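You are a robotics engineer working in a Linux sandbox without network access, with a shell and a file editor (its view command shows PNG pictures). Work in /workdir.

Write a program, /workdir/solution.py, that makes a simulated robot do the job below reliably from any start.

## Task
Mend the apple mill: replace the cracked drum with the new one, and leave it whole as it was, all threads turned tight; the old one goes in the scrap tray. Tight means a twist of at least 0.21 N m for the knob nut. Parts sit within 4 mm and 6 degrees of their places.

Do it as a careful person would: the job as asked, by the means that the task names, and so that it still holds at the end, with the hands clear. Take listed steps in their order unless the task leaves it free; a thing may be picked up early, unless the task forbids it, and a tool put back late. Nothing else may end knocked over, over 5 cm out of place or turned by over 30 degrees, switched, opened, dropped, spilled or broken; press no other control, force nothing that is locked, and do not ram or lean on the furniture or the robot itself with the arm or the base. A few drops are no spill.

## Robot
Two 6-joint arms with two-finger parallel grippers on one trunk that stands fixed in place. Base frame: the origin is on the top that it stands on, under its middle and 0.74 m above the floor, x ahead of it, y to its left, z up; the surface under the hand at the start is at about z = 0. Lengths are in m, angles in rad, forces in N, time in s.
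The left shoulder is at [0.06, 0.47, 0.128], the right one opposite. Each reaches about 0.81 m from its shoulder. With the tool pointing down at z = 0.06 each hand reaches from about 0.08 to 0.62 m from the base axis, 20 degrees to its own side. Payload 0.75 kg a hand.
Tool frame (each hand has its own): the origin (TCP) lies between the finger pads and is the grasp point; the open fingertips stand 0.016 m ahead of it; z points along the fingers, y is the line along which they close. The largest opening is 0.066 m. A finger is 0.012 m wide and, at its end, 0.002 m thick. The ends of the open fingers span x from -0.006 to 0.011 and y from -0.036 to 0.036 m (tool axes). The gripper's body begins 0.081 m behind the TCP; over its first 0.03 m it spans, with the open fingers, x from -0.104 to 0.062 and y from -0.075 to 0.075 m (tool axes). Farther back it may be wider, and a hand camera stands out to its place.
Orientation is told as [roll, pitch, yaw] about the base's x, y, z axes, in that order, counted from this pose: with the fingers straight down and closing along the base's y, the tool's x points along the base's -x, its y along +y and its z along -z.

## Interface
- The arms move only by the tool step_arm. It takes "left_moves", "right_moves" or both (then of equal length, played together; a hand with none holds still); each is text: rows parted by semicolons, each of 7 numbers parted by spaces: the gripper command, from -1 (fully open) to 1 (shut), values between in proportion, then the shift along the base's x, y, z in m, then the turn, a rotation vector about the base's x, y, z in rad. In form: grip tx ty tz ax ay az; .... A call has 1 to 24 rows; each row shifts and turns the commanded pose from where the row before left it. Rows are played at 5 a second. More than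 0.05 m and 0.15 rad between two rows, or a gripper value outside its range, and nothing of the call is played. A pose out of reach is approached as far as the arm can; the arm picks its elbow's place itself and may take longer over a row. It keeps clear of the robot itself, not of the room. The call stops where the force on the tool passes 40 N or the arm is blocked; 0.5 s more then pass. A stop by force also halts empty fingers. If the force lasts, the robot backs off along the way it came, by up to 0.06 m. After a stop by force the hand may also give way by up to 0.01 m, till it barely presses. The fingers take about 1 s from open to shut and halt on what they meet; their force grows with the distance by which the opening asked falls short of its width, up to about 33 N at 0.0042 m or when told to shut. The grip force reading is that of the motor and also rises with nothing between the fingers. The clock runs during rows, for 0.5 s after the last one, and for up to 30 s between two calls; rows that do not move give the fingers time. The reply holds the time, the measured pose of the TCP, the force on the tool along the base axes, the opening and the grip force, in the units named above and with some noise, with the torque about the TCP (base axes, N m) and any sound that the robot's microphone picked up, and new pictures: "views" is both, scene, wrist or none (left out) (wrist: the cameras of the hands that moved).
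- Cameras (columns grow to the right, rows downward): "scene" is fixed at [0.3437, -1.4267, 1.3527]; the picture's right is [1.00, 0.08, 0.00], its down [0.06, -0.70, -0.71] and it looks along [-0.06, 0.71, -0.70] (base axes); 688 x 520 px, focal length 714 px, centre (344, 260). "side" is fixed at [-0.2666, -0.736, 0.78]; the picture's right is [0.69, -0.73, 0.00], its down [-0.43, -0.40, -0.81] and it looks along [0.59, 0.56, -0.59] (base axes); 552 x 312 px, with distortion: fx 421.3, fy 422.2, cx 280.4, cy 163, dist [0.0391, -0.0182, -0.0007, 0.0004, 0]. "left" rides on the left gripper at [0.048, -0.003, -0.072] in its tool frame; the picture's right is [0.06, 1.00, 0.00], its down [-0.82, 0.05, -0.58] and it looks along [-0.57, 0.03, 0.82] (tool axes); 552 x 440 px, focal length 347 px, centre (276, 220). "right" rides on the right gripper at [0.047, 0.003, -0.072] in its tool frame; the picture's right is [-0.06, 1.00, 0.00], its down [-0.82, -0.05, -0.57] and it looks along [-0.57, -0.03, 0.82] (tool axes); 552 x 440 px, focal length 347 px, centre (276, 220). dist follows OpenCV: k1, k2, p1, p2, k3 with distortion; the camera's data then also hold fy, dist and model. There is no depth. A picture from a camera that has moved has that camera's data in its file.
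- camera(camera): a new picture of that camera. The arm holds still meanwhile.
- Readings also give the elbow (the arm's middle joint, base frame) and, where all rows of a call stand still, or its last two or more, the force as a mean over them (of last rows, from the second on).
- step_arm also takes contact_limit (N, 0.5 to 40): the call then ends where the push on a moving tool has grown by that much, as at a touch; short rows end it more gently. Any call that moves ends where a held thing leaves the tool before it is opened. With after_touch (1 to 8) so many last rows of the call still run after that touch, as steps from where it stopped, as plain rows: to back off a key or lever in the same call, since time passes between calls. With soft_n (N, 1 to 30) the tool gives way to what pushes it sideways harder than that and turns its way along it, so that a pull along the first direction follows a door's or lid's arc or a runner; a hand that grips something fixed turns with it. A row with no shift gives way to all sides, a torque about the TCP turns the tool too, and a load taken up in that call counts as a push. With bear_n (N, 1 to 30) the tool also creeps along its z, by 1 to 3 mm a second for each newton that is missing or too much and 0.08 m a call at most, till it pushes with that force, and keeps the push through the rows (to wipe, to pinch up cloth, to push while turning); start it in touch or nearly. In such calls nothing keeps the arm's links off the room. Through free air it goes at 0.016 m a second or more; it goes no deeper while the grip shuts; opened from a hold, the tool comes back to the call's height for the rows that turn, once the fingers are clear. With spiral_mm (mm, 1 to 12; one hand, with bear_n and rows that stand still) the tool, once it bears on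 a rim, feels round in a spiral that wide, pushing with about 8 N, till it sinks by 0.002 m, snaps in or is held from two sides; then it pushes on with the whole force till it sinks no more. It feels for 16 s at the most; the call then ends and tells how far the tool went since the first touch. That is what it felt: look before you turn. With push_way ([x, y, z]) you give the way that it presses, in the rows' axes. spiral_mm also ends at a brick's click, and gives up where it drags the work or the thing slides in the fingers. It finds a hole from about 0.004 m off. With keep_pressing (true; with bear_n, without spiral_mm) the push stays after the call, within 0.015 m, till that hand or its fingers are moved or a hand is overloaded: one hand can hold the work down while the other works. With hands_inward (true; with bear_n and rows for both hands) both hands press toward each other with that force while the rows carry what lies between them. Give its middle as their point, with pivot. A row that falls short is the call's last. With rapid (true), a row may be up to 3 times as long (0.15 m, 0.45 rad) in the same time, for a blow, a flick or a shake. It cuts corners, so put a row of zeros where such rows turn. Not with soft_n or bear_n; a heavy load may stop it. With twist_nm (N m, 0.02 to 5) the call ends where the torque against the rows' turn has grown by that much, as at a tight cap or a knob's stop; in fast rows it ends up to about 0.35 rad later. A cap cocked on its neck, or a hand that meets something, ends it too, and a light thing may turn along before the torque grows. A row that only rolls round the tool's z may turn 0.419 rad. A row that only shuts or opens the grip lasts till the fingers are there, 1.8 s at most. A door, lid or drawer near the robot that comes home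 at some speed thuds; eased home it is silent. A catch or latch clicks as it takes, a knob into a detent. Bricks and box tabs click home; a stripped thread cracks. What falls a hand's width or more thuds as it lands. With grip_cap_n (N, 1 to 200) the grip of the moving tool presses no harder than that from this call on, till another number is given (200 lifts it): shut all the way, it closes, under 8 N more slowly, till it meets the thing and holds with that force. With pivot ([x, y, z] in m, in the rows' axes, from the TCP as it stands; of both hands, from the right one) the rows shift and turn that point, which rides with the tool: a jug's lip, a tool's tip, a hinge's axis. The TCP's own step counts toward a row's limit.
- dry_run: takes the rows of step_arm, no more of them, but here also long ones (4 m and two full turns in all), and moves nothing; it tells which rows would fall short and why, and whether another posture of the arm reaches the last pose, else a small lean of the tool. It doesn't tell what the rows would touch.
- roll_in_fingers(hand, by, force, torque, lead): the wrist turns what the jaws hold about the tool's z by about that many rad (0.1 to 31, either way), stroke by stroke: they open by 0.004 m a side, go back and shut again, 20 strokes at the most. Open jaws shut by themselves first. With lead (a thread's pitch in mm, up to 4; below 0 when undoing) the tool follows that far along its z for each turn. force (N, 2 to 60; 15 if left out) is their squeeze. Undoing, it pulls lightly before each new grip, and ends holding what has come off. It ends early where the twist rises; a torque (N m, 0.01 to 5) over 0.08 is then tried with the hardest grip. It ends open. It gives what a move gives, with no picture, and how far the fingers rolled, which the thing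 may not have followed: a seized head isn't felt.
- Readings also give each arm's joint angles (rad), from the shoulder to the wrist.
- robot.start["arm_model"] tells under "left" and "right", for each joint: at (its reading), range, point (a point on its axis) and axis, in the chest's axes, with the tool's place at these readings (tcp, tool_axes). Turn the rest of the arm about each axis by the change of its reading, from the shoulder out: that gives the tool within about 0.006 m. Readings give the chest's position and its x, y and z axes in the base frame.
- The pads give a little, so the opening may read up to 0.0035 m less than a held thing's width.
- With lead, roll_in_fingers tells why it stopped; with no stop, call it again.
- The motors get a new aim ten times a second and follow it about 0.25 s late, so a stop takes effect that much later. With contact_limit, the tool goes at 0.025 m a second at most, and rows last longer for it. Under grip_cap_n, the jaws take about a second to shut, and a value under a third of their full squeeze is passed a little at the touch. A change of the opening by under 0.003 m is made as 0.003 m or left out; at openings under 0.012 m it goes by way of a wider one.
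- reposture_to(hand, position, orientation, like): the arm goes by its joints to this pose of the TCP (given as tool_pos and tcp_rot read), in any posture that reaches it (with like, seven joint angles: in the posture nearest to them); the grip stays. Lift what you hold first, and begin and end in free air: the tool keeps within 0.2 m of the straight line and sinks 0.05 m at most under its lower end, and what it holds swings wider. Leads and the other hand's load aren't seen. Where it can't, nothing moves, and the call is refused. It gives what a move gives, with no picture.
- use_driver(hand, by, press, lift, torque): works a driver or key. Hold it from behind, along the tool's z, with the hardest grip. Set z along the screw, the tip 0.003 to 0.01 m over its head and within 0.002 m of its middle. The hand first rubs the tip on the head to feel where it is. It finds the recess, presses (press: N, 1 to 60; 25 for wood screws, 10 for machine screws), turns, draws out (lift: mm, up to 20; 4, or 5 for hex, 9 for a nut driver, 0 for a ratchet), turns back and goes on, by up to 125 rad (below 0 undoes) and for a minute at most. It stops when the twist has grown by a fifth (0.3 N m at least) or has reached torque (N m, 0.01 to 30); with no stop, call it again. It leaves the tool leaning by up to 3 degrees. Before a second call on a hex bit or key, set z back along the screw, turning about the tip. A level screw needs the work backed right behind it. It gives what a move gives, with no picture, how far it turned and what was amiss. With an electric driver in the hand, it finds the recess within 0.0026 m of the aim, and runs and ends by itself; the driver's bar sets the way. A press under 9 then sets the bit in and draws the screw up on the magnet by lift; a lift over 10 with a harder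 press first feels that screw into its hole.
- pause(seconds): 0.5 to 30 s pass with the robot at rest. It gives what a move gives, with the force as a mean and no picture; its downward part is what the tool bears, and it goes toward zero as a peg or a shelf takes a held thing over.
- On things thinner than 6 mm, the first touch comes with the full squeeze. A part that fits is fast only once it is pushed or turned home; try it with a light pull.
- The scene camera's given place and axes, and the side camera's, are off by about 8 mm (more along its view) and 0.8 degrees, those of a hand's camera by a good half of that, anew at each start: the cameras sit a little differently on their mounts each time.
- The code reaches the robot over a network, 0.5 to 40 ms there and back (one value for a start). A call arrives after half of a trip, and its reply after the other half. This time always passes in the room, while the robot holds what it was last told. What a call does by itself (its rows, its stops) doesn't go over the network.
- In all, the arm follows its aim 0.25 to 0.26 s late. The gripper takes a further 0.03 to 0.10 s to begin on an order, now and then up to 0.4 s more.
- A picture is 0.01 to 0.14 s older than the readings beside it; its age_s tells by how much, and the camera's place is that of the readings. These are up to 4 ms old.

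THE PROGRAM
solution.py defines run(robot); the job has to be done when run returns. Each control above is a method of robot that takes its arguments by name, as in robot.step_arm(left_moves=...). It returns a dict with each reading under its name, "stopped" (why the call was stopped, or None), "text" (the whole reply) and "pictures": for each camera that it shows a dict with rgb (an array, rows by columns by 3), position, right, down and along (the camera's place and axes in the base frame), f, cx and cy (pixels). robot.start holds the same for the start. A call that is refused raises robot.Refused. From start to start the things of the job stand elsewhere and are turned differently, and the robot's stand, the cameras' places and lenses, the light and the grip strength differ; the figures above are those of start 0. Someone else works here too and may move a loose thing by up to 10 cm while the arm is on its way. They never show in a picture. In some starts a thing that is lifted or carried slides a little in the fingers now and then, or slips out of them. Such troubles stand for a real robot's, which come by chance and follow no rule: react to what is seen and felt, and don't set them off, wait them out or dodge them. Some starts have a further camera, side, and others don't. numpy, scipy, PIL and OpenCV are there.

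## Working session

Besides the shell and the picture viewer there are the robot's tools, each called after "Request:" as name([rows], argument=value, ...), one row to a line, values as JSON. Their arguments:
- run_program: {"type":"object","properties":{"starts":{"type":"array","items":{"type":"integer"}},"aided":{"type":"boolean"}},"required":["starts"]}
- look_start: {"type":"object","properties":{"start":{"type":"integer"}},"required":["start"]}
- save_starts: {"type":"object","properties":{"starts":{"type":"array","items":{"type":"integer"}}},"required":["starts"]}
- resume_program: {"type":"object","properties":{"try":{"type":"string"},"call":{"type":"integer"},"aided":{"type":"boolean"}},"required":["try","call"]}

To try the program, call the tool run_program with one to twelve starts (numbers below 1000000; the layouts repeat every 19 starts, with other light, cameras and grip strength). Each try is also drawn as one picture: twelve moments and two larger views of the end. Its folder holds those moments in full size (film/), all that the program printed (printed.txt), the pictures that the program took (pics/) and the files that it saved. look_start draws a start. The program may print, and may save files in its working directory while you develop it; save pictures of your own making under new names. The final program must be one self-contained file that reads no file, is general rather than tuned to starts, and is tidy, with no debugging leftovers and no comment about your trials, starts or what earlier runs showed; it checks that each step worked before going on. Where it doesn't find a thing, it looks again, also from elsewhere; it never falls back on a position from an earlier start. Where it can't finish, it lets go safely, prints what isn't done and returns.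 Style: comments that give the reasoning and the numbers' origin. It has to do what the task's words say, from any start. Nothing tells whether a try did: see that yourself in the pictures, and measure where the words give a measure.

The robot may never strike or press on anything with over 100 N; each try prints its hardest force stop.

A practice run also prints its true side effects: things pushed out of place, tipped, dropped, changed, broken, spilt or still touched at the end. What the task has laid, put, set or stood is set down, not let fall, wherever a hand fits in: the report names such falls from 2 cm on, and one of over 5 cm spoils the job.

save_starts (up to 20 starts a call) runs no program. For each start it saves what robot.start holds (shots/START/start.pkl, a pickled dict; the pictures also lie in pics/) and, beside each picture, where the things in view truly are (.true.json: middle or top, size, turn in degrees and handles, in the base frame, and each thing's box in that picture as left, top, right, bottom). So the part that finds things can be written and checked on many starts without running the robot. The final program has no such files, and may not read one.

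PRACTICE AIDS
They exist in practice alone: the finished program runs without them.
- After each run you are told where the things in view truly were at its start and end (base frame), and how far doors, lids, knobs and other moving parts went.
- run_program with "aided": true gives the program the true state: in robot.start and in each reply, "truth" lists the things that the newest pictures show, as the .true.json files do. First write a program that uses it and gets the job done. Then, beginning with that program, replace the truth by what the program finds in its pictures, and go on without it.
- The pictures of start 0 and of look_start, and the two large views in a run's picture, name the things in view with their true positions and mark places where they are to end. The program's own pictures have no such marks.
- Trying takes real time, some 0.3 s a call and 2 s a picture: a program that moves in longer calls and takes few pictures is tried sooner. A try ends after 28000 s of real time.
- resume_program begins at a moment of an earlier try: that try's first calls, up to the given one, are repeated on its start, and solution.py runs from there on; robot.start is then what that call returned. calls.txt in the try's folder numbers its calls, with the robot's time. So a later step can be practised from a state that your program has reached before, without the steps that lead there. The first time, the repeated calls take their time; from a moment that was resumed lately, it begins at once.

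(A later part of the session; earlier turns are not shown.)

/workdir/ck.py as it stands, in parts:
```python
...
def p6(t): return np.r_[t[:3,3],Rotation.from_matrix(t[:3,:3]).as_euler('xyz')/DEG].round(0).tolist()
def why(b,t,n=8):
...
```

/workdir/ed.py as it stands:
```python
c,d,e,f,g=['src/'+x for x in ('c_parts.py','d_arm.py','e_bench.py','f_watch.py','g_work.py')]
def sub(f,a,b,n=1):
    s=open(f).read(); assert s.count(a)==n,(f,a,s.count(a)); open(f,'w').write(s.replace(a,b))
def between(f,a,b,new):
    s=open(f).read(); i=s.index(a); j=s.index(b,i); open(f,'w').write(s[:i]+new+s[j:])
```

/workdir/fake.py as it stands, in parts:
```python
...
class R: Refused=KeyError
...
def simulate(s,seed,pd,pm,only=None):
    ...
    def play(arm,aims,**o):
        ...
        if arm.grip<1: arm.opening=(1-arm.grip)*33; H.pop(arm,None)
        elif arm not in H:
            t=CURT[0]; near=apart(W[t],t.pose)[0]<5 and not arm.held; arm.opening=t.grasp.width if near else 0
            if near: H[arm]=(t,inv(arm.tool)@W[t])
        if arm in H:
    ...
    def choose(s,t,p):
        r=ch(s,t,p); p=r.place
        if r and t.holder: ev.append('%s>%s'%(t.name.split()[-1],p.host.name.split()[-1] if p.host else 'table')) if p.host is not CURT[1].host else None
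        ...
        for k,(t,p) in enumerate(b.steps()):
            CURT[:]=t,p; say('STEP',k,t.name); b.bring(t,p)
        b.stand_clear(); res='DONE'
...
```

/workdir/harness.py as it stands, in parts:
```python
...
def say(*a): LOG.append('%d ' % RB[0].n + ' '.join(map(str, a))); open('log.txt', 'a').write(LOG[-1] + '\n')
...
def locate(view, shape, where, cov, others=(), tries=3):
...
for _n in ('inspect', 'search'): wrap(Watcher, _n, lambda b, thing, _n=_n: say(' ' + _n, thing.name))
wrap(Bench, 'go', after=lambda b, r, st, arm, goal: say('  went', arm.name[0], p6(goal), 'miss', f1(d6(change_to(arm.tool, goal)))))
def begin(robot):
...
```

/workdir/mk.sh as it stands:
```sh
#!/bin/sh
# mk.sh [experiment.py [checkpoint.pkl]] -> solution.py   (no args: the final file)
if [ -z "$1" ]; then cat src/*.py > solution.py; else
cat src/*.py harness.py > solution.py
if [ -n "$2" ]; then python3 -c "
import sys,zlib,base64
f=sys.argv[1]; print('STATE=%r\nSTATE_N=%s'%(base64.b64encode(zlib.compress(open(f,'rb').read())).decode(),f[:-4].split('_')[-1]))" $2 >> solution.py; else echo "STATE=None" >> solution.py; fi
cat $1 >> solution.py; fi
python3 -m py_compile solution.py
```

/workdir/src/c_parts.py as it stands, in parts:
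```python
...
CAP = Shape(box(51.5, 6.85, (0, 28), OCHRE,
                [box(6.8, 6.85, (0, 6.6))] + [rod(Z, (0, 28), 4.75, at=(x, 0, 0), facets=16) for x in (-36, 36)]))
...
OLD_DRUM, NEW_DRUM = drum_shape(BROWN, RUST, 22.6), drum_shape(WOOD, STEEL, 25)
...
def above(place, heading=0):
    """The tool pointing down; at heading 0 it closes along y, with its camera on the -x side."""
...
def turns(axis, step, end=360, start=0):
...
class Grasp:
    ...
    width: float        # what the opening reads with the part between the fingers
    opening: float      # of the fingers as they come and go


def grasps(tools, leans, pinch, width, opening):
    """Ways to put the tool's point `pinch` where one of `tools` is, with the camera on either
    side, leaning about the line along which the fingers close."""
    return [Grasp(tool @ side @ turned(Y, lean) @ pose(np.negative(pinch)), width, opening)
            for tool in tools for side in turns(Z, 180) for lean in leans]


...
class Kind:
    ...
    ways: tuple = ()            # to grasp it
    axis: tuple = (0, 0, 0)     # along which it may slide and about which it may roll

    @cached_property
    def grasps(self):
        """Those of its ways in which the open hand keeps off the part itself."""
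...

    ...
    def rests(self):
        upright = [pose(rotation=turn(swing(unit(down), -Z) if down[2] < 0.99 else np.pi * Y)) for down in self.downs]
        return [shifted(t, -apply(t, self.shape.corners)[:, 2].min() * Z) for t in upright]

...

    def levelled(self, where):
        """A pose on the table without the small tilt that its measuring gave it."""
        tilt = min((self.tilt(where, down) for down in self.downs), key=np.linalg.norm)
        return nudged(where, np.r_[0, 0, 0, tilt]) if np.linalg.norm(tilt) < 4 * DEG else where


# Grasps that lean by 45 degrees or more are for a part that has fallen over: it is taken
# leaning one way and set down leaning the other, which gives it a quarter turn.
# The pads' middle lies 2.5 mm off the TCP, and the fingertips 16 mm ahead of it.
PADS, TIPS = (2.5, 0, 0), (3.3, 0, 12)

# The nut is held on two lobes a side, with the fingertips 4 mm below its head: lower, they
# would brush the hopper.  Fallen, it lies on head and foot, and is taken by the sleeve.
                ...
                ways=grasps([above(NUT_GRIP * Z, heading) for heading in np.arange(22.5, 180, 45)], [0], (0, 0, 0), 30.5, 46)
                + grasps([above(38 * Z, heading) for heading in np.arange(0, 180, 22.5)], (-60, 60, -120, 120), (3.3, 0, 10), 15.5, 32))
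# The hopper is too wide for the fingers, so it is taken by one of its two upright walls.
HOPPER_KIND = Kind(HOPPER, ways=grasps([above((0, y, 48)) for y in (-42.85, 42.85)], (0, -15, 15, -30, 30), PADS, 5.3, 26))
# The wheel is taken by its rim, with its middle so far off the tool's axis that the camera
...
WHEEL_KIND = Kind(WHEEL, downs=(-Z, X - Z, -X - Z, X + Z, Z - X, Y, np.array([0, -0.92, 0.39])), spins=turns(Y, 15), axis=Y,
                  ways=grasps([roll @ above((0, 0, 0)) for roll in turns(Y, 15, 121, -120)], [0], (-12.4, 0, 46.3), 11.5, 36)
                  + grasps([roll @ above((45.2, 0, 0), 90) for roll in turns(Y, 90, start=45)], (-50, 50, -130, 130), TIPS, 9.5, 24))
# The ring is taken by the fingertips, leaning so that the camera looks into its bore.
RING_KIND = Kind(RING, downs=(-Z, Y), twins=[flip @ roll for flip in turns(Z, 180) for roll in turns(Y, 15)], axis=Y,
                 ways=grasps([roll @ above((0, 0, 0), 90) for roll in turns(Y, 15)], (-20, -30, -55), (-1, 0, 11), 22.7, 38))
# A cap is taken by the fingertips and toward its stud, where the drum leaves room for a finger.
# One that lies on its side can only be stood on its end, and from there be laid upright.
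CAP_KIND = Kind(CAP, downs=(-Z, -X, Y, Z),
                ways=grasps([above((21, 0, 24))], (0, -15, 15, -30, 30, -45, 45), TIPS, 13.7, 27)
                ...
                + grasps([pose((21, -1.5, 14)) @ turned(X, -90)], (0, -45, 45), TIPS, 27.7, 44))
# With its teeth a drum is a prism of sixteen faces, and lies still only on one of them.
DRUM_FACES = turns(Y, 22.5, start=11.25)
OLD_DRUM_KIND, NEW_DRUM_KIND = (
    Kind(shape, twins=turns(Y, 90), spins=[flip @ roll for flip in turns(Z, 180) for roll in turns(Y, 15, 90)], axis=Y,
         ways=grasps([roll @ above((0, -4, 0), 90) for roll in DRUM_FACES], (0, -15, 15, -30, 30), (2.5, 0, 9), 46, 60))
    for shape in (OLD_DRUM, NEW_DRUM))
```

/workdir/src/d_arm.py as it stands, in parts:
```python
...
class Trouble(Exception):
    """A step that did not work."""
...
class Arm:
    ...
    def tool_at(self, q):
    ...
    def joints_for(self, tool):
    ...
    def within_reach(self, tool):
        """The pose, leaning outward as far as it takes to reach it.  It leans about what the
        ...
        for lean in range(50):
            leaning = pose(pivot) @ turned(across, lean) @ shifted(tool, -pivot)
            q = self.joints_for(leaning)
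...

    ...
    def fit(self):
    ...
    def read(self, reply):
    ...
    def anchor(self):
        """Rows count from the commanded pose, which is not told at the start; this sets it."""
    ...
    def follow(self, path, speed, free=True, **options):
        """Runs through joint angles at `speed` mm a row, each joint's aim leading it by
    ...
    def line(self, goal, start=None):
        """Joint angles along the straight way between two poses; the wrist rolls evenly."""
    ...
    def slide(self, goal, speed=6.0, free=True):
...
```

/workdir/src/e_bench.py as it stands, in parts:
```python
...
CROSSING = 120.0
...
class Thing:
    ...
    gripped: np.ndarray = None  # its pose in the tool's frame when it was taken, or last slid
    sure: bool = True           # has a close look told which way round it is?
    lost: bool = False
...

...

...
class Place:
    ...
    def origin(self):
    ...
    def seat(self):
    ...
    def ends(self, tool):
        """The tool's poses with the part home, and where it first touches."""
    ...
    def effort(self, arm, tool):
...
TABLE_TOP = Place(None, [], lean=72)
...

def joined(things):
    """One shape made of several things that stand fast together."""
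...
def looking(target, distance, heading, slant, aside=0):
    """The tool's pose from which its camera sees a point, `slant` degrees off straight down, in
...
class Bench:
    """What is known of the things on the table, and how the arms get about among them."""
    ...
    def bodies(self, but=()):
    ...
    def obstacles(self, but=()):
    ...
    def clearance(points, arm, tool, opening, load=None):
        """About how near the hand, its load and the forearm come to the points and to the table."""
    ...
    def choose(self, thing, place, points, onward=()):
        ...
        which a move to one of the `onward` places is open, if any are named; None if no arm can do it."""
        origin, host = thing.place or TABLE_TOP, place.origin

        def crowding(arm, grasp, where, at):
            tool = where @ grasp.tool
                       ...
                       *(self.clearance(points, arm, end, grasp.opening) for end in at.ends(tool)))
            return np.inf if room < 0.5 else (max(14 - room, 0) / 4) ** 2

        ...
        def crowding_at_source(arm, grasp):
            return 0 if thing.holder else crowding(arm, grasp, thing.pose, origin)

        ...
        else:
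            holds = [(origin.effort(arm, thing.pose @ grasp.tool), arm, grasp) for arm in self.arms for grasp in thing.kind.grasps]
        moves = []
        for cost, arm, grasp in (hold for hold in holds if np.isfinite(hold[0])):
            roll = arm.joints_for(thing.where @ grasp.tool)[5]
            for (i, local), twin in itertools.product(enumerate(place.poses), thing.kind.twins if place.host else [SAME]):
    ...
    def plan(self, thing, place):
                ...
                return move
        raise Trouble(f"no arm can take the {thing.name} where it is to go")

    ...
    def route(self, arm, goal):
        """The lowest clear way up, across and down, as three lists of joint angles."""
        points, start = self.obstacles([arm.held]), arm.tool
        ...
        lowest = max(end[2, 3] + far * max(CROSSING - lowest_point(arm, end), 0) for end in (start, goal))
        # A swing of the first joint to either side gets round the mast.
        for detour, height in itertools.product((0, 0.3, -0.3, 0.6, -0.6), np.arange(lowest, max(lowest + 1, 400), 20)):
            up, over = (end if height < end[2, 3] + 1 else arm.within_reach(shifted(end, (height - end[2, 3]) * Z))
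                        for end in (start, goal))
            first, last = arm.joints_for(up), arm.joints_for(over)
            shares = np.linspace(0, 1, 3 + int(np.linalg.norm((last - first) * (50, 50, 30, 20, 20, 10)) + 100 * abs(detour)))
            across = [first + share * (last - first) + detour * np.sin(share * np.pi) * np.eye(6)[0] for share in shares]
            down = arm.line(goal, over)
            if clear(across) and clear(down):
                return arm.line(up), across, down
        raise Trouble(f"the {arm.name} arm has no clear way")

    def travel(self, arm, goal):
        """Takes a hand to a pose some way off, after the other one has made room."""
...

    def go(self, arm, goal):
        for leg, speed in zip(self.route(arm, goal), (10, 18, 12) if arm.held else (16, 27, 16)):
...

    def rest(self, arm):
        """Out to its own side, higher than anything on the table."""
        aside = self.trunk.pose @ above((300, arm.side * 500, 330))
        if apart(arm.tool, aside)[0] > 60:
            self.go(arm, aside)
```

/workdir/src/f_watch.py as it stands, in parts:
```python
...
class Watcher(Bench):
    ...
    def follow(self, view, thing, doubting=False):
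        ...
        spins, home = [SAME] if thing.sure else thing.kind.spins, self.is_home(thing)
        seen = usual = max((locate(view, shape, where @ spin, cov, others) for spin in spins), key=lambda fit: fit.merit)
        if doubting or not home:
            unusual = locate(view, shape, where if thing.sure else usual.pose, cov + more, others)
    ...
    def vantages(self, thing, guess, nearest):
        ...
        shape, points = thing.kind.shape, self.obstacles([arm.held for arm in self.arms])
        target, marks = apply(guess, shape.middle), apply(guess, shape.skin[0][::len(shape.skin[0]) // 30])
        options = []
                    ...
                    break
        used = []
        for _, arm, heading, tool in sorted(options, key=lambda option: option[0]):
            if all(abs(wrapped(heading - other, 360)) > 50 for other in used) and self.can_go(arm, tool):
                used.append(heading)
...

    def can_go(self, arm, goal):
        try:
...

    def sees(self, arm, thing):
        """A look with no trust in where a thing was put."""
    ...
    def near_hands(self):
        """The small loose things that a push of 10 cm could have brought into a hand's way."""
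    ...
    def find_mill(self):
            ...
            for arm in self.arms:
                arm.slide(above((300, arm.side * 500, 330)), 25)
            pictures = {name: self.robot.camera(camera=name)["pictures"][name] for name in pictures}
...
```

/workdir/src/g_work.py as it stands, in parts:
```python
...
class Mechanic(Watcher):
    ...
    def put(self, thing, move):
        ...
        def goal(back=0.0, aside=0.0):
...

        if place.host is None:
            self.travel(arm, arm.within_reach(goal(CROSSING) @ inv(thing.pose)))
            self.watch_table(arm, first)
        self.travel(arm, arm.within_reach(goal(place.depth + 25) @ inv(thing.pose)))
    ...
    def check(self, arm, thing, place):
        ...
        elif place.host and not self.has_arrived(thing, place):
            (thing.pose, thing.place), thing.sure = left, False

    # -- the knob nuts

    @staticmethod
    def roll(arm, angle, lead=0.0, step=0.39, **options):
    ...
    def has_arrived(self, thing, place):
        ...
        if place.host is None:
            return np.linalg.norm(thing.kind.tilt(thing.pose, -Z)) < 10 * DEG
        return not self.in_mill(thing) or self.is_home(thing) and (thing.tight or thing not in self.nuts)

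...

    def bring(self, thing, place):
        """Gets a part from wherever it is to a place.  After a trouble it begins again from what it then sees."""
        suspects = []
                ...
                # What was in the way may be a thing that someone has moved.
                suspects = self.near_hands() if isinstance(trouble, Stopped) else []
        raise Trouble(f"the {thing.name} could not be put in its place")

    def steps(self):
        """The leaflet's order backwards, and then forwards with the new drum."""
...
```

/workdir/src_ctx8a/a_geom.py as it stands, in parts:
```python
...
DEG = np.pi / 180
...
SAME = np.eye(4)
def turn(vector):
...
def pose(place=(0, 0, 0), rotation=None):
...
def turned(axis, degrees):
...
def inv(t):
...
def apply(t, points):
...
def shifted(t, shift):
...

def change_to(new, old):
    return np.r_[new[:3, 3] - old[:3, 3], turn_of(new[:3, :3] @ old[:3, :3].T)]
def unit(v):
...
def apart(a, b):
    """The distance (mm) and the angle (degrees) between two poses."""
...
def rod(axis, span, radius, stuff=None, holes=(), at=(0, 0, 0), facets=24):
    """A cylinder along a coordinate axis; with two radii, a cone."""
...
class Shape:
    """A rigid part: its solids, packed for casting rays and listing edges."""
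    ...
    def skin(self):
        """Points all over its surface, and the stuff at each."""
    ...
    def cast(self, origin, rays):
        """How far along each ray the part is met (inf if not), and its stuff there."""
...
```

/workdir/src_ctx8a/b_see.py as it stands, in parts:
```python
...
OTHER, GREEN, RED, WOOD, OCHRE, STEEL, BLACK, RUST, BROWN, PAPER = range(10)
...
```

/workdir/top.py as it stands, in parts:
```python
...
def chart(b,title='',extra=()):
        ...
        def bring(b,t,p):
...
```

```bash
cd /workdir && cp -r src src_ctx9 && cat > e1.py <<'E'
exec(open('ed.py').read())
a='src/a_geom.py'
sub(a,'''def change_to(new, old):''','''def pivoted(t, pivot, vector):
    return pose(pivot, turn(vector)) @ shifted(t, -pivot)


def change_to(new, old):''')
sub(d,"leaning = pose(pivot) @ turned(across, lean) @ shifted(tool, -pivot)","leaning = pivoted(tool, pivot, across * lean * DEG)")
# grasps
sub(c,'''    opening: float      # of the fingers as they come and go
''','''    opening: float      # of the fingers as they come and go
    cost: float = 0.0   # if it is only a second choice
''')
sub(c,"def grasps(tools, leans, pinch, width, opening):","def grasps(tools, leans, pinch, *details):")
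sub(c,"pose(np.negative(pinch)), width, opening)","pose(np.negative(pinch)), *details)")
sub(c,'''    axis: tuple = (0, 0, 0)     # along which it may slide and about which it may roll
''','''    axis: tuple = (0, 0, 0)     # along which it may slide and about which it may roll
    telltale: Shape = None      # the small piece that tells its ends apart, where that matters
''')
between(c,"    def levelled(self, where):","\n\n# Grasps that lean",'''    def levelled(self, where):
        """A pose without the errors that measuring gives a lying part: a tilt of up to 8 degrees on the
        table and of 4 on something else, and some mm of height."""
        tilt = min((self.tilt(where, down) for down in self.downs), key=np.linalg.norm)
        level = pivoted(where, apply(where, self.shape.middle), tilt)
        height = apply(level, self.shape.corners)[:, 2].min()
        if np.linalg.norm(tilt) > (8 if height < 3.5 else 4) * DEG:
            return where
        return shifted(level, -height * Z) if height < 3.5 else level
''')
sub(c,'''# leaning one way and set down leaning the other, which gives it a quarter turn.
''','''# leaning one way and set down leaning the other, which gives it a quarter turn.  The other
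# grasps of a fallen part serve to get it out of a narrow place first.
''')
sub(c,"(-60, 60, -120, 120), (3.3, 0, 10), 15.5, 32))","(-60, 60, -90, 90, -120, 120), (3.3, 0, 10), 15.5, 32))")
sub(c,"(-50, 50, -130, 130), TIPS, 9.5, 24))","(-50, 50, -90, 90, -130, 130), TIPS, 9.5, 24))")
sub(c,"(-20, -30, -55), (-1, 0, 11), 22.7, 38))","(-20, -30, -55, -72, -90), (-1, 0, 11), 22.7, 38))")
between(c,"# A cap is taken by the fingertips","# With its teeth",'''# A cap is taken at its stud, where the drum leaves room for a finger to go deep.
# One that lies on its side can only be stood on its end, and from there be laid upright.
LEANS = (0, -15, 15, -30, 30)
CAP_KIND = Kind(CAP, downs=(-Z, -X, X, Y, Z),
                ways=grasps([above((32, 0, 14))], (*LEANS, -45, 45), TIPS, 13.7, 27)
                + grasps([above((-32, 0, 14)), pose((32, 0, 14)), pose((-32, 0, 14))], (*LEANS, -45, 45), TIPS, 13.7, 27, 10)
                + grasps([pose((x, -1.5, 14)) @ turned(X, -90) for x in (-32, 0, 32)], (*LEANS, -45, 45), TIPS, 27.7, 44))
''')
sub(c,'''LEANS = (0, -15, 15, -30, 30)
CAP_KIND''','CAP_KIND')
sub(c,"PADS, TIPS = (2.5, 0, 0), (3.3, 0, 12)\n","PADS, TIPS = (2.5, 0, 0), (3.3, 0, 12)\nLEANS = (0, -15, 15, -30, 30)\n")
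sub(c,"(-42.85, 42.85)], (0, -15, 15, -30, 30), PADS","(-42.85, 42.85)], LEANS, PADS")
between(c,"OLD_DRUM_KIND, NEW_DRUM_KIND = (","\n\n\n" if False else "    for shape in (OLD_DRUM, NEW_DRUM))",'''OLD_DRUM_KIND = Kind(OLD_DRUM, twins=turns(Y, 90), spins=[flip @ roll for flip in turns(Z, 180) for roll in turns(Y, 15, 90)], axis=Y,
                     ways=grasps([roll @ above((0, -4, 0), 90) for roll in DRUM_FACES], LEANS, (2.5, 0, 9), 46, 60))
NEW_DRUM_KIND = replace(OLD_DRUM_KIND, shape=NEW_DRUM, telltale=Shape(rod(Y, (-79.4, -68.5), 5.9, STEEL), NEW_DRUM.solids[2]))
@@''')
sub(c,"@@    for shape in (OLD_DRUM, NEW_DRUM))\n","")
# bench
sub(e,'''    sure: bool = True ''','''    spot: np.ndarray = None     # on the table, where it was last to be set down
    sure: bool = True ''')
sub(e,'''        origin, host = thing.place or TABLE_TOP, place.origin
''','''        origin, host = thing.place or TABLE_TOP, place.origin
        source = thing.where if thing.holder or thing.place else thing.kind.levelled(thing.pose)
''')
sub(e,'''            return np.inf if room < 0.5 else''','''            # A part sits in the hand up to 2 mm off the plan, which is not to make that plan fail.
            return np.inf if room < (-1.5 if thing.holder else 0.5) else''')
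sub(e,"crowding(arm, grasp, thing.pose, origin)","crowding(arm, grasp, source, origin)")
sub(e,"[(origin.effort(arm, thing.pose @ grasp.tool), arm, grasp) for","[(origin.effort(arm, source @ grasp.tool) + grasp.cost, arm, grasp) for")
sub(e,"roll = arm.joints_for(thing.where @ grasp.tool)[5]","roll = arm.joints_for(source @ grasp.tool)[5]")
sub(e,'''        raise Trouble(f"no arm can take''','''        thing.sure = bool(thing.holder)
        raise Trouble(f"no arm can take''')
# watch
sub(f,'''        seen = usual = max((locate(view, shape, where @ spin, cov, others) for spin in spins), key=lambda fit: fit.merit)
''','''        telltale = None if thing.sure else thing.kind.telltale

        def worth(fit):
            return fit.merit + (0.5 * locate(view, telltale, fit.pose, fit.cov, [*others, (shape, fit.pose)]).merit if telltale else 0)

        seen = usual = max((locate(view, shape, where @ spin, cov, others) for spin in spins), key=worth)
''')
between(f,"        target, marks = apply(guess, shape.middle)","        used = []",'''        # What has to show is its skin, and its outermost corners whichever way round it lies.
        corners = np.vstack([apply(spin, shape.corners) for spin in thing.kind.spins])
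        outermost = corners[(corners @ np.mgrid[-1:2, -1:2, -1:2].reshape(3, -1)).argmax(0)]
        marks = apply(guess, np.vstack([shape.skin[0][::len(shape.skin[0]) // 30], outermost]))
        target, options = (marks.min(0) + marks.max(0)) / 2, []
        for arm, heading, slant in itertools.product(self.arms, range(0, 360, 30), (10, 30, 45)):
            for aside, farther in itertools.product((-24, 24) if arm.held else (0,), (0, 50, 110)):
                tool = looking(target, nearest + farther, heading, slant, aside)
                if np.isfinite(arm.effort(tool)) and self.clearance(points, arm, tool, arm.opening, arm.held) > 25:
                    camera = tool @ arm.mount
                    eye, (right, down, along) = camera[:3, 3], apply(inv(camera), marks).T
                    # The picture's borders, and the open fingers in its lower corners.
                    cut = (abs(right) > np.where(down > -0.2 * along, 0.27, 0.75) * along) | (down < -0.6 * along)
                    hidden = np.any([cut] + [other.cast(apply(inv(where), eye), (marks - eye) @ where[:3, :3])[0] < 0.98
                                             for other, where in self.bodies([thing, arm.held])], 0)
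                    # A view from straight above tells little of a thing's height.
                    cost = arm.effort(tool) + 20 * hidden.mean() + farther / 50 + (slant < 20) + apart(tool, arm.tool)[0] / 300
                    options.append((cost, arm, heading, tool))
                    if not cut.any():
                        break
''')
# work
sub(g,'''        if place.host is None:
            self.travel(arm, arm.within_reach(goal(CROSSING)''','''        if place.host is None:
            thing.spot = first
            self.travel(arm, arm.within_reach(goal(CROSSING)''')
sub(g,'''            (thing.pose, thing.place), thing.sure = left, False
''','''            (thing.pose, thing.place), thing.sure = left, False
        elif thing.kind.telltale:
            # Which way round the new drum lies is seen to once more before the caps shut it in.
            thing.sure = False
''')
sub(g,'''            return np.linalg.norm(thing.kind.tilt(thing.pose, -Z)) < 10 * DEG
''','''            # A part that has fallen may lie in the way of the next one, even if it stands upright.
            near = thing.spot is not None and apart(thing.pose, thing.spot)[0] < 25
            return near and np.linalg.norm(thing.kind.tilt(thing.pose, -Z)) < 10 * DEG
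''')
E
python3 e1.py && ./mk.sh && tail -12 src/c_parts.py; (python3 fake.py 0,1,2,3,4,5,6,7,8,9 0 0 0 > f0.txt 2>&1 & python3 fake.py 10,11,12,13,14,15,16,17,18 0 0 0 > f1.txt 2>&1; wait); cat f0.txt f1.txt | cut -c1-200
```

```text
                 ways=grasps([roll @ above((0, 0, 0), 90) for roll in turns(Y, 15)], (-20, -30, -55, -72, -90), (-1, 0, 11), 22.7, 38))
# A cap is taken at its stud, where the drum leaves room for a finger to go deep.
# One that lies on its side can only be stood on its end, and from there be laid upright.
CAP_KIND = Kind(CAP, downs=(-Z, -X, X, Y, Z),
                ways=grasps([above((32, 0, 14))], (*LEANS, -45, 45), TIPS, 13.7, 27)
                + grasps([above((-32, 0, 14)), pose((32, 0, 14)), pose((-32, 0, 14))], (*LEANS, -45, 45), TIPS, 13.7, 27, 10)
                + grasps([pose((x, -1.5, 14)) @ turned(X, -90) for x in (-32, 0, 32)], (*LEANS, -45, 45), TIPS, 27.7, 44))
# With its teeth a drum is a prism of sixteen faces, and lies still only on one of them.
DRUM_FACES = turns(Y, 22.5, start=11.25)
OLD_DRUM_KIND = Kind(OLD_DRUM, twins=turns(Y, 90), spins=[flip @ roll for flip in turns(Z, 180) for roll in turns(Y, 15, 90)], axis=Y,
                     ways=grasps([roll @ above((0, -4, 0), 90) for roll in DRUM_FACES], LEANS, (2.5, 0, 9), 46, 60))
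NEW_DRUM_KIND = replace(OLD_DRUM_KIND, shape=NEW_DRUM, telltale=Shape(rod(Y, (-79.4, -68.5), 5.9, STEEL), NEW_DRUM.solids[2]))
0 0 DONE n=413 [] 32s
1 1 DONE n=421 [] 34s
2 2 DONE n=412 [] 31s
3 3 DONE n=412 [] 30s
4 4 DONE n=416 [] 30s
5 5 DONE n=415 [] 28s
6 6 DONE n=410 [] 28s
7 7 DONE n=418 [] 32s
8 8 DONE n=414 [] 29s
9 9 DONE n=423 [] 31s
10 10 DONE n=406 [] 30s
11 11 DONE n=414 [] 33s
12 12 DONE n=410 [] 33s
13 13 DONE n=413 [] 31s
14 14 DONE n=416 [] 29s
15 15 DONE n=403 [] 29s
16 16 DONE n=406 [] 27s
17 17 DONE n=414 [] 32s
18 18 DONE n=407 [] 29s
```

```bash
cd /workdir && (python3 fake.py 0,1,2,3,4,5,6,7,8,9 100 0.03 0.004 > f0.txt 2>&1 & python3 fake.py 10,11,12,13,14,15,16,17,18 100 0.03 0.004 > f1.txt 2>&1; wait); cat f0.txt f1.txt | cut -c1-330
```

```text
0 100 DONE n=448 ['move knob nut', 'nut>table'] 34s
1 101 DONE n=421 [] 28s
2 102 DONE n=412 [] 29s
3 103 FAIL 3 the handwheel could not be put in its place: Trying again: no arm can take the handwheel where it is to go. n=153 ['drop hopper r0', 'drop hopper r0', 'drop handwheel r4'] 49s
4 104 DONE n=416 [] 31s
5 105 DONE n=467 ['drop cracked drum r0', 'drop cracked drum r0', 'move handwheel'] 33s
6 106 DONE n=533 ['drop new drum r0', 'drop knob nut r2', 'nut>table', 'nut>table', 'nut>table'] 61s
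7 107 DONE n=452 ['move knob nut', 'drop spacer ring r0'] 35s
8 108 DONE n=462 ['drop spacer ring r1', 'ring>table'] 35s
9 109 FAIL 9 the bearing cap could not be put in its place: Trying again: no arm can take the bearing cap where it is to go. n=302 ['drop spacer ring r0', 'drop bearing cap r1', 'move knob nut', 'drop bearing cap r2'] 65s
10 110 DONE n=482 ['drop bearing cap r2', 'cap>table', 'drop handwheel r2'] 37s
11 111 DONE n=554 ['drop bearing cap r1', 'drop bearing cap r4', 'drop handwheel r6', 'handwheel>table', 'move slotted block'] 47s
12 112 FAIL 11 the spacer ring could not be put in its place: Trying again: no arm can take the spacer ring where it is to go. n=422 ['drop hopper r0', 'drop bearing cap r1', 'drop bearing cap r1', 'cap>table', 'drop spacer ring r0'] 90s
13 113 DONE n=447 ['move hopper', 'drop new drum r0'] 34s
14 114 FAIL 11 the spacer ring could not be put in its place: Trying again: no arm can take the spacer ring where it is to go. n=328 ['move knob nut', 'drop spacer ring r1'] 138s
15 115 DONE n=433 ['drop knob nut r0'] 31s
16 116 FAIL 8 the new drum could not be put in its place: Trying again: the left arm has no clear way. n=277 ['drop bearing cap r0', 'drop bearing cap r2', 'move new drum', 'drum>table'] 111s
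17 117 DONE n=414 ['move slotted block', 'move slotted block'] 29s
18 118 DONE n=407 ['move slotted block'] 28s
```

```bash
cd /workdir && cat top.py | head -30; cat > fw.py <<'E'
"""fw.py pd pm [name] -- layout:seed ... : first planning failure of each, with chart -> v/a.png"""
import sys
ARGS=sys.argv[1:]
exec(open('ck.py').read())
class Halt(BaseException): pass
ims=[]; CH0=CH; GO=Bench.go
def halt(b,t,msg):
    _p(msg); t.holder or why(b,t,4); ims.append(chart(b)); raise Halt
def CH(b,t,p):
    try: return CH0(b,t,p)
    except Trouble as e: halt(b,t,str(e))
def go(b,arm,goal):
    try: b.route(arm,goal)
    except Trouble as e: _p(e,'from',p6(arm.tool),'to',p6(goal),arm.held and arm.held.name,'q',arm.q.round(2),arm.joints_for(goal).round(2)); ims.append(chart(b)); raise Halt
    GO(b,arm,goal)
Bench.go=go
k=ARGS.index('--')
for x in ARGS[k+1:]:
    s,seed=map(int,x.split(':')); _p('==',x)
    try: _p(simulate(s,seed,float(ARGS[0]),float(ARGS[1]),*ARGS[2:k]))
    except Halt: pass
if ims: cv2.imwrite('v/a.png',np.hstack(ims))
E
python3 fw.py 0.03 0.004 -- 3:103 9:109 12:112 14:114 16:116 2>&1 | cut -c1-220 | head -50
```

```text
"""top.py layouts step -> v/a.png: top-down chart of the fake world before a step"""
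import sys
exec(open('fake.py').read().split("if __name__")[0])
def chart(b,title='',extra=()):
    im=np.full((560,420,3),255,np.uint8); I=inv(b.trunk.pose); P=lambda p:np.int32(np.c_[p[:,0]*.5+80,280-p[:,1]*.5])
    col={GREEN:(0,130,0),RED:(200,0,0),WOOD:(210,160,90),OCHRE:(220,180,0),STEEL:(150,150,170),BLACK:(0,0,0),RUST:(120,50,20),BROWN:(110,80,60),PAPER:(200,200,230)}
    for sh,w in b.bodies():
        for s in sh.solids: cv2.fillConvexPoly(im,cv2.convexHull(P(apply(I@w,s.corners))),col[s.stuff])
    for p in extra: cv2.circle(im,tuple(map(int,P(apply(I,[p]))[0])),3,(255,0,255),-1)
    return label(im,title)
if __name__=='__main__':
    out=[]
    for s in map(int,sys.argv[1].split(',')):
        class End(Exception): pass
        B=[]; br=Mechanic.bring
        def bring(b,t,p):
            B.append(b)
            if len(B)>int(sys.argv[2]): raise End
            br(b,t,p)
        Mechanic.bring=bring; simulate(s,0,0,0); Mechanic.bring=br; b=B[0]; t=b.caps[1]
        out.append(chart(b,str(s),[p[:3,3] for p in b.free_table(t,t.kind.rests[0]).poses[::8]]))
    Image.fromarray(np.hstack(out)).save('v/a.png')
== 3:103
no arm can take the handwheel where it is to go
handwheel [89.0, -134.0, 50.0, 180.0, 0.0, 142.0] place None 13 reachable
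  -7.2 left 6.7 [-0.11, -0.88, -0.45] [(-7, 'bearing cap'), (6, 'knob nut')] table 39.2
  -14.7 left 6.3 [-0.11, -0.88, -0.45] [(-15, 'knob nut'), (-6, 'bearing cap')] table 12.9
  -22.6 left 5.8 [0.68, -0.53, -0.5] [(-23, 'cracked drum'), (-17, 'bearing cap')] table 37.8
  -22.6 right 5.8 [0.68, -0.53, -0.5] [(-23, 'cracked drum'), (-17, 'bearing cap')] table 37.8
/workdir/fw.py:8: UserWarning: Gimbal lock detected. Setting third angle to zero since it is not possible to uniquely determine all angles.
  _p(msg); t.holder or why(b,t,4); ims.append(chart(b)); raise Halt
== 9:109
no arm can take the bearing cap where it is to go
bearing cap [-23.0, 116.0, 52.0, 68.0, 90.0, 0.0] place None 32 reachable
  -4.1 left 3.2 [0.65, 0.27, -0.71] [(-4, 'mill'), (8, 'new drum')] table 77.1
  -4.1 right 3.2 [0.65, 0.27, -0.71] [(-4, 'mill'), (8, 'new drum')] table 77.1
  -10.2 left 3.2 [0.65, 0.27, -0.71] [(-10, 'mill'), (3, 'new drum')] table 45.1
  -10.2 right 3.2 [0.65, 0.27, -0.71] [(-10, 'mill'), (3, 'new drum')] table 45.1
== 12:112
no arm can take the spacer ring where it is to go
spacer ring [-40.0, -126.0, 12.0, 0.0, 0.0, -70.0] place None 50 reachable
  -1.3 right 1.4 [0.24, 0.35, -0.91] [(-1, 'knob nut'), (-1, 'bearing cap')] table -1.0
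  -5.2 right 3.2 [0.16, 0.56, -0.81] [(-5, 'bearing cap'), (-5, 'bearing cap')] table -5.2
  -8.2 right 5.6 [0.09, 0.74, -0.66] [(-8, 'bearing cap'), (-8, 'bearing cap')] table -8.2
  -9.0 right 7.1 [0.26, 0.75, -0.61] [(-9, 'bearing cap'), (-9, 'bearing cap')] table -9.0
== 14:114
no arm can take the spacer ring where it is to go
spacer ring [64.0, -111.0, 6.0, -90.0, 0.0, -74.0] place None 141 reachable
  -1.1 right 1.6 [0.07, 0.3, -0.95] [(-1, 'bearing cap'), (0, 'new drum')] table 1.2
  -6.9 right 0.5 [-0.01, 0.31, -0.95] [(-7, 'handwheel'), (1, 'bearing cap')] table 1.2
  -7.3 right 2.0 [0.4, 0.41, -0.82] [(-7, 'new drum'), (-3, 'bearing cap')] table 1.7
  -10.5 right 2.0 [-0.01, 0.57, -0.82] [(-10, 'handwheel'), (2, 'bearing cap')] table 1.7
== 16:116
the left arm has no clear way from [-310.0, 56.0, 57.0, 157.0, 0.0, 20.0] to [2.0, -1.0, 149.0, 169.0, 0.0, -90.0] new drum q [ 2.01  0.11  2.1  -0.44  0.7  -0.48] [1.07 0.48 1.16 0.17 1.6  2.64]
```

View /workdir/v/a.png

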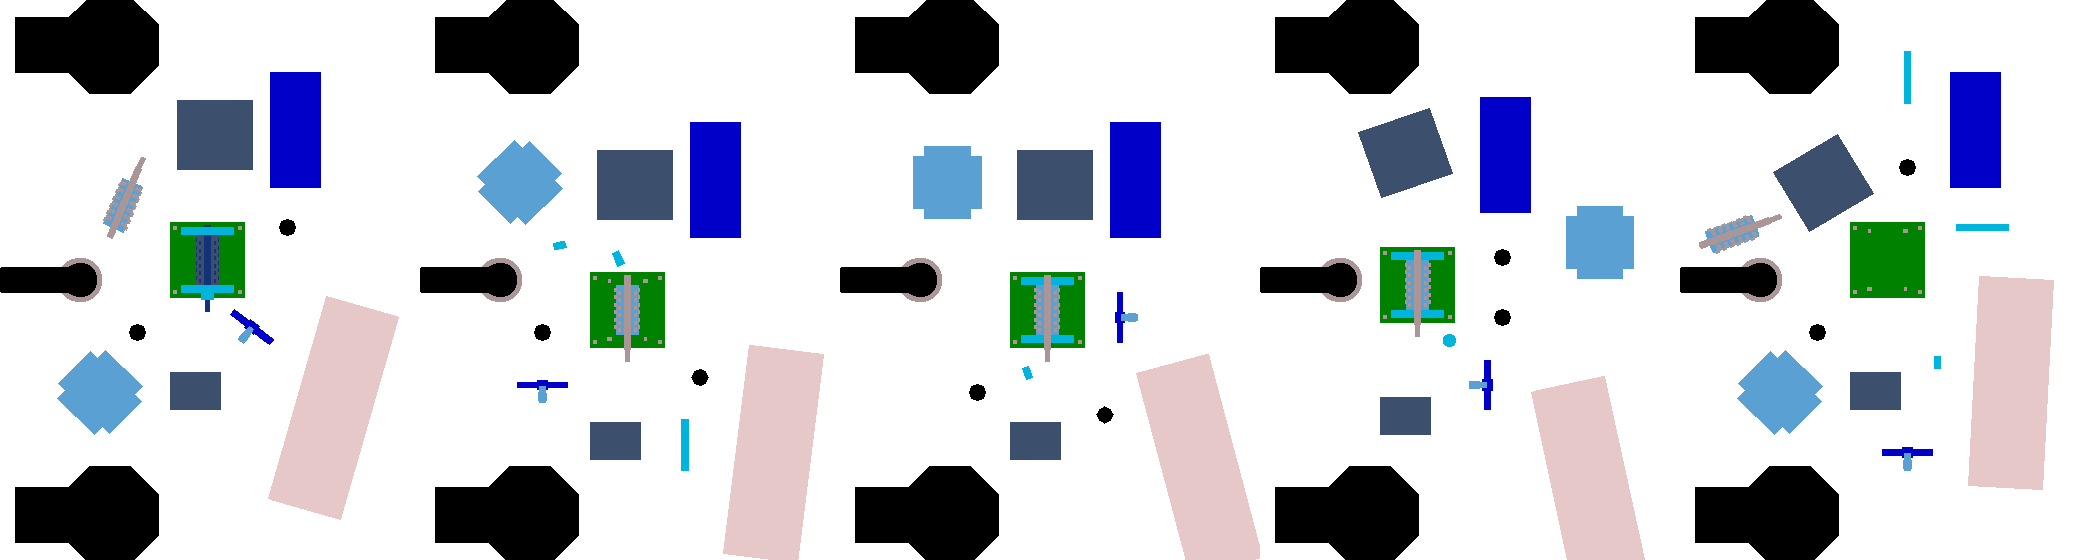

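```bash
cd /workdir && cat > e2.py <<'E'
exec(open('ed.py').read())
sub(c,"for roll in turns(Y, 15, 121, -120)], [0]","for roll in turns(Y, 15)], [0]")
sub(c,'''# The ring is taken by the fingertips, leaning so that the camera looks into its bore.
''','''# The ring is taken by the fingertips, leaning so that the camera looks into its bore; in a narrow place, by its faces.
''')
sub(c,"(-1, 0, 11), 22.7, 38))","""(-1, 0, 11), 22.7, 38)
                 + grasps([roll @ above((0, 0, 0)) for roll in turns(Y, 15)], [0], (3.3, 0, 7.5), 11.5, 24, 10))""")
sub(c,"pose((-32, 0, 14))], (*LEANS, -45, 45), TIPS, 13.7, 27, 10)","pose((-32, 0, 14))], range(-90, 91, 15), TIPS, 13.7, 27, 10)")
sub(c,"ways=grasps([above((32, 0, 14))], (*LEANS, -45, 45), TIPS","ways=grasps([above((32, 0, 14))], range(-90, 91, 15), TIPS")
sub(c,"for x in (-32, 0, 32)], (*LEANS, -45, 45), TIPS","for x in (-32, 0, 32)], range(-45, 46, 15), TIPS")
sub(e,'''def joined(things):''','''class Blocked(Trouble):
    """A part that no hand can get at while another one lies beside it."""

    def __init__(self, thing, by):
        super().__init__(f"the {by.name} is in the way to the {thing.name}")
        self.by = by


def joined(things):''')
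sub(e,'''        thing.sure = bool(thing.holder)
''','''        for other in (*self.parts, self.new_drum):
            if not (other is thing or other.place or thing.holder):
                points = self.obstacles([thing, other])
                if any(self.choose(thing, target, points) for target in targets):
                    other.spot, self.shunned = None, np.vstack([self.shunned, apply(other.pose, other.kind.shape.skin[0])])
                    raise Blocked(thing, other)
        thing.sure = bool(thing.holder)
''')
sub(e,'''        """The lowest clear way up, across and down, as three lists of joint angles."""''','''        """The lowest clear way up, across and down, as three lists of joint angles; None if there is none."""''')
sub(e,'''                return arm.line(up), across, down
        raise Trouble(f"the {arm.name} arm has no clear way")
''','''                return arm.line(up), across, down
        return None
''')
between(e,"    def go(self, arm, goal):","@@END" if False else "    def rest(self, arm):",'''    def go(self, arm, goal, direct=False):
        legs = self.route(arm, goal)
        if not (legs or direct):
            # Out on its own side a hand has room to turn.
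            self.go(arm, arm.tool_at(np.r_[arm.joints_for(self.aside(arm))[:5], arm.q[5]]), direct=True)
            legs = self.route(arm, goal)
        if not legs:
            raise Trouble(f"the {arm.name} arm has no clear way")
        for leg, speed in zip(legs, (10, 18, 12) if arm.held else (16, 27, 16)):
            if abs(np.array(leg) - arm.q).max() > 0.01:
                arm.follow(leg, speed)
        arm.local = SAME
        arm.anchor()

    def aside(self, arm):
        """Out on an arm's own side, higher than anything on the table."""
        return self.trunk.pose @ above((300, arm.side * 500, 330))

''')
s=open(e).read(); i=s.index("    def rest(self, arm):"); open(e,'w').write(s[:i]+'''    def rest(self, arm):
        if apart(arm.tool, self.aside(arm))[0] > 60:
            self.go(arm, self.aside(arm))
''')
sub(f,"and self.can_go(arm, tool):","and self.route(arm, tool):")
between(f,"    def can_go(self","    def sees(self","")
sub(f,"arm.slide(above((300, arm.side * 500, 330)), 25)","arm.slide(self.aside(arm), 25)")
sub(g,'''    def bring(self, thing, place):
        """Gets a part from wherever it is to a place.  After a trouble it begins again from what it then sees."""''','''    def bring(self, thing, place, waiting=()):
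        """Gets a part from wherever it is to a place.  After a trouble it begins again from what it then sees.
        `waiting` are the parts in whose way this one lies."""''')
sub(g,'''                suspects = self.near_hands() if isinstance(trouble, Stopped) else []
''','''                suspects = self.near_hands() if isinstance(trouble, Stopped) else []
                if isinstance(trouble, Blocked) and trouble.by not in waiting:
                    self.bring(trouble.by, TABLE_TOP, (*waiting, thing))
''')
sub('fake.py',"t=CURT[0]; near","t=CURT[2]; near")
sub('fake.py',"        r=ch(s,t,p); p=r.place","        CURT[2]=t; r=ch(s,t,p); p=r.place")
sub('fake.py',"CURT[:]=t,p;","CURT[:]=t,p,t;")
sub('fw.py',"    except Trouble as e: halt(b,t,str(e))","    except Blocked: raise\n    except Trouble as e: halt(b,t,str(e))")
between('fw.py',"def go(b,arm,goal):","Bench.go=go",'''def go(b,arm,goal,direct=False):
    try: GO(b,arm,goal,direct)
    except Trouble as e:
        if 'clear way' not in str(e): raise
        _p(e,'from',p6(arm.tool),'to',p6(goal),arm.held and arm.held.name,'q',arm.q.round(2),arm.joints_for(goal).round(2)); ims.append(chart(b)); raise Halt
''')
sub('fw.py',"np.hstack(ims))","np.hstack(ims)[...,::-1])")
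sub('harness.py',"after=lambda b, r, st, arm, goal: say('  went'","after=lambda b, r, st, arm, goal, *a, **k: say('  went'")
E
python3 e2.py && ./mk.sh && (python3 fw.py 0.03 0.004 -- 3:103 9:109 12:112 > f0.txt 2>&1 & python3 fw.py 0.03 0.004 -- 14:114 16:116 >f1.txt 2>&1; wait); cat f0.txt f1.txt | cut -c1-260 | head -50
```

```text
== 3:103
3 103 FAIL 12 the handwheel could not be put in its place: Trying again: the spacer ring has slipped out of the fingers. n=725 ['drop hopper r0', 'drop hopper r0', 'drop handwheel r4', 'drop new drum r0', 'drop spacer ring r1', 'ring>table', 'ring>table', 'han
== 9:109
9 109 DONE n=594 ['drop spacer ring r0', 'drop bearing cap r1', 'move knob nut', 'drop bearing cap r2', 'cap>table', 'drop bearing cap r4', 'cap>table', 'cap>table', 'ring>table', 'move knob nut']
== 12:112
12 112 DONE n=633 ['drop hopper r0', 'drop bearing cap r1', 'drop bearing cap r1', 'cap>table', 'drop spacer ring r0', 'ring>table', 'drop spacer ring r0', 'nut>table', 'drop hopper r0']
== 14:114
14 114 DONE n=514 ['move knob nut', 'drop spacer ring r1', 'handwheel>table', 'ring>table', 'ring>table', 'move slotted block']
== 16:116
the left arm has no clear way from [-310.0, 56.0, 57.0, 157.0, 0.0, 20.0] to [45.0, 460.0, 330.0, 180.0, 0.0, 160.0] new drum q [ 2.01  0.11  2.1  -0.44  0.7  -0.48] [-0.12 -0.33  1.57  0.    1.91 -0.48]
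```

```bash
cd /workdir && python3 fake.py 3 100 0.03 0.004 2>&1 | grep -A24 "STEP 12" | cut -c1-160; cat > t1.py <<'E'
import sys; sys.argv=['x','0.03','0.004','--']
exec(open('fw.py').read().split("k=ARGS.index")[0])
def go(b,arm,goal,direct=False):
    if not b.route(arm,goal):
        for h in range(0,340,20):
            t=arm.within_reach(shifted(arm.tool,h*Z)); q=arm.joints_for(t)
            _p(h,q.round(2),[(round(b.clearance(apply(o.where,o.kind.shape.skin[0]),arm,t,arm.opening,arm.held)),o.name) for o in (b.trunk,b.stand)])
        raise Halt
    GO(b,arm,goal,direct)
Bench.go=go
try: simulate(16,116,.03,.004)
except Halt: pass
E
python3 t1.py | head -20
```

```text
474 STEP 12 handwheel
474  choose handwheel None right e 0.4 1.1
483  choose handwheel None right e 0.4 1.1
499  choose handwheel None left e 0.0 0.0
510  choose handwheel None left e 0.0 0.0
523  choose handwheel None left e 0.0 0.0
530  choose handwheel None left e 0.0 0.0
543  choose handwheel None left e 0.0 0.0
550  choose handwheel None left e 0.0 0.0
563  choose handwheel None left e 0.0 0.0
570  choose handwheel None left e 0.0 0.0
583  choose handwheel None left e 0.0 0.0
590  choose handwheel None left e 0.0 0.0
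603  choose handwheel None left e 0.0 0.0
610  choose handwheel None left e 0.0 0.0
623  choose handwheel None left e 0.0 0.0
630  choose handwheel None left e 0.0 0.0
643  choose handwheel None left e 0.0 0.0
650  choose handwheel None left e 0.0 0.0
663  choose handwheel None left e 0.0 0.0
670  choose handwheel None left e 0.0 0.0
683  choose handwheel None left e 0.0 0.0
690  choose handwheel None left e 0.0 0.0
703  choose handwheel None left e 0.0 0.0
710  choose handwheel None left e 0.0 0.0
0 [ 2.01  0.11  2.1  -0.44  0.7  -0.48] [(23, 'robot'), (23, 'drum stand')]
20 [ 2.01  0.07  2.07 -0.4   0.76 -0.52] [(29, 'robot'), (40, 'drum stand')]
40 [ 2.01  0.04  2.04 -0.38  0.82 -0.56] [(28, 'robot'), (40, 'drum stand')]
60 [ 2.01  0.01  2.   -0.36  0.88 -0.59] [(25, 'robot'), (40, 'drum stand')]
80 [ 2.01 -0.02  1.96 -0.34  0.95 -0.62] [(24, 'robot'), (40, 'drum stand')]
100 [ 2.01 -0.04  1.91 -0.33  1.01 -0.65] [(23, 'robot'), (40, 'drum stand')]
120 [ 2.01 -0.06  1.86 -0.31  1.07 -0.67] [(21, 'robot'), (40, 'drum stand')]
140 [ 2.01 -0.07  1.81 -0.3   1.13 -0.69] [(20, 'robot'), (40, 'drum stand')]
160 [ 2.01 -0.08  1.75 -0.29  1.2  -0.71] [(19, 'robot'), (40, 'drum stand')]
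180 [ 2.01 -0.08  1.69 -0.29  1.26 -0.73] [(16, 'robot'), (40, 'drum stand')]
200 [ 2.01 -0.08  1.62 -0.28  1.33 -0.75] [(14, 'robot'), (40, 'drum stand')]
220 [ 2.01 -0.08  1.55 -0.28  1.39 -0.77] [(13, 'robot'), (40, 'drum stand')]
240 [ 2.01 -0.07  1.48 -0.28  1.46 -0.79] [(12, 'robot'), (40, 'drum stand')]
260 [ 2.01 -0.06  1.39 -0.27  1.52 -0.81] [(11, 'robot'), (40, 'drum stand')]
280 [ 2.01 -0.04  1.3  -0.27  1.59 -0.83] [(8, 'robot'), (40, 'drum stand')]
300 [ 2.01 -0.01  1.2  -0.28  1.67 -0.85] [(6, 'robot'), (40, 'drum stand')]
320 [ 2.01  0.02  1.09 -0.28  1.74 -0.87] [(5, 'robot'), (40, 'drum stand')]
```

```bash
cd /workdir && cat > e3.py <<'E'
exec(open('ed.py').read())
between(e,"        # A swing of the first joint to either side","            up, over =",'''        # The way round the mast draws the arm in, or swings it to one side.
        detours = [np.zeros(6), np.array([0, -0.4, 0.4, 0, 0, 0]), *np.outer((0.3, -0.3, 0.6, -0.6), np.eye(6)[0])]
        for detour, height in itertools.product(detours, np.arange(lowest, max(lowest + 1, 400), 20)):
''')
sub(e,"+ 100 * abs(detour)))","+ 100 * abs(detour).max()))")
sub(e,"detour * np.sin(share * np.pi) * np.eye(6)[0] for","detour * np.sin(share * np.pi) for")
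E
python3 e3.py; (python3 t1.py | head -5 &
cat > t2.py <<'E'
import sys; sys.argv=['x','0.03','0.004','--']
exec(open('fw.py').read().split("k=ARGS.index")[0])
def CH(b,t,p):
    r=CH0(b,t,p)
    if t is b.wheel and p.host and N[0]>520 and t.holder is None:
        _p('wheel',p6(t.pose),'seat',p6(p.seat),'depth',p.depth)
        for a in b.arms:
            for g in t.kind.grasps:
                tool=p.seat@g.tool; e=p.effort(a,tool)
                if np.isfinite(e): _p(a.name,round(e,1),sorted((round(min(b.clearance(apply(o.where,o.kind.shape.skin[0]),a,x,w) for x,w in ((tool,g.opening),(p.ends(tool)[1],g.opening),(a.within_reach(tool@pose(-50*Z)),66)))),o.name) for o in (b.trunk,b.frame,*b.parts,*b.loose) if o is not t)[:2])
        cv2.imwrite('v/a.png',chart(b)[...,::-1]); raise Halt
    return r
try: simulate(3,103,.03,.004)
except Halt: pass
E
python3 t2.py | head -30; wait)
```

```text
0 [ 2.01  0.11  2.1  -0.44  0.7  -0.48] [(23, 'robot'), (23, 'drum stand')]
20 [ 2.01  0.07  2.07 -0.4   0.76 -0.52] [(29, 'robot'), (40, 'drum stand')]
40 [ 2.01  0.04  2.04 -0.38  0.82 -0.56] [(28, 'robot'), (40, 'drum stand')]
60 [ 2.01  0.01  2.   -0.36  0.88 -0.59] [(25, 'robot'), (40, 'drum stand')]
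80 [ 2.01 -0.02  1.96 -0.34  0.95 -0.62] [(24, 'robot'), (40, 'drum stand')]
wheel [-155.0, 110.0, 50.0, 180.0, -0.0, 90.0] seat [-0.0, -91.0, 90.0, -0.0, 0.0, 0.0] depth 21.543473583026195
left 2.3 [(-3, 'mill'), (0, 'bearing cap')]
left 2.7 [(4, 'mill'), (7, 'bearing cap')]
left 2.7 [(-1, 'mill'), (4, 'bearing cap')]
left 3.8 [(7, 'bearing cap'), (19, 'mill')]
right 0.0 [(7, 'bearing cap'), (7, 'mill')]
right 0.0 [(7, 'bearing cap'), (19, 'spacer ring')]
right 0.4 [(7, 'bearing cap'), (19, 'mill')]
right 0.4 [(4, 'bearing cap'), (15, 'mill')]
right 1.6 [(6, 'bearing cap'), (19, 'spacer ring')]
right 1.8 [(0, 'bearing cap'), (12, 'mill')]
right 1.4 [(-3, 'mill'), (0, 'bearing cap')]
right 1.4 [(4, 'mill'), (7, 'bearing cap')]
right 0.4 [(-1, 'mill'), (4, 'bearing cap')]
right 0.4 [(7, 'bearing cap'), (19, 'mill')]
```

```bash
cd /workdir && python3 - <<'E'
exec(open('ed.py').read())
sub(c,"if down[2] < 0.99 else","if unit(down)[2] < 0.99 else")
E
(python3 fw.py 0.03 0.004 -- 3:103 > f0.txt 2>&1 & python3 fw.py 0.03 0.004 -- 16:116 >f1.txt 2>&1; wait); cat f0.txt f1.txt | cut -c1-300 | head
```

```text
== 3:103
3 103 DONE n=670 ['drop hopper r0', 'drop hopper r0', 'drop handwheel r4', 'drop new drum r0', 'drop spacer ring r1', 'ring>table', 'ring>table', 'ring>table', 'handwheel>table', 'handwheel>table']
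== 16:116
the left arm has no clear way from [-310.0, 56.0, 57.0, 157.0, 0.0, 20.0] to [45.0, 460.0, 330.0, 180.0, 0.0, 160.0] new drum q [ 2.01  0.11  2.1  -0.44  0.7  -0.48] [-0.12 -0.33  1.57  0.    1.91 -0.48]
```

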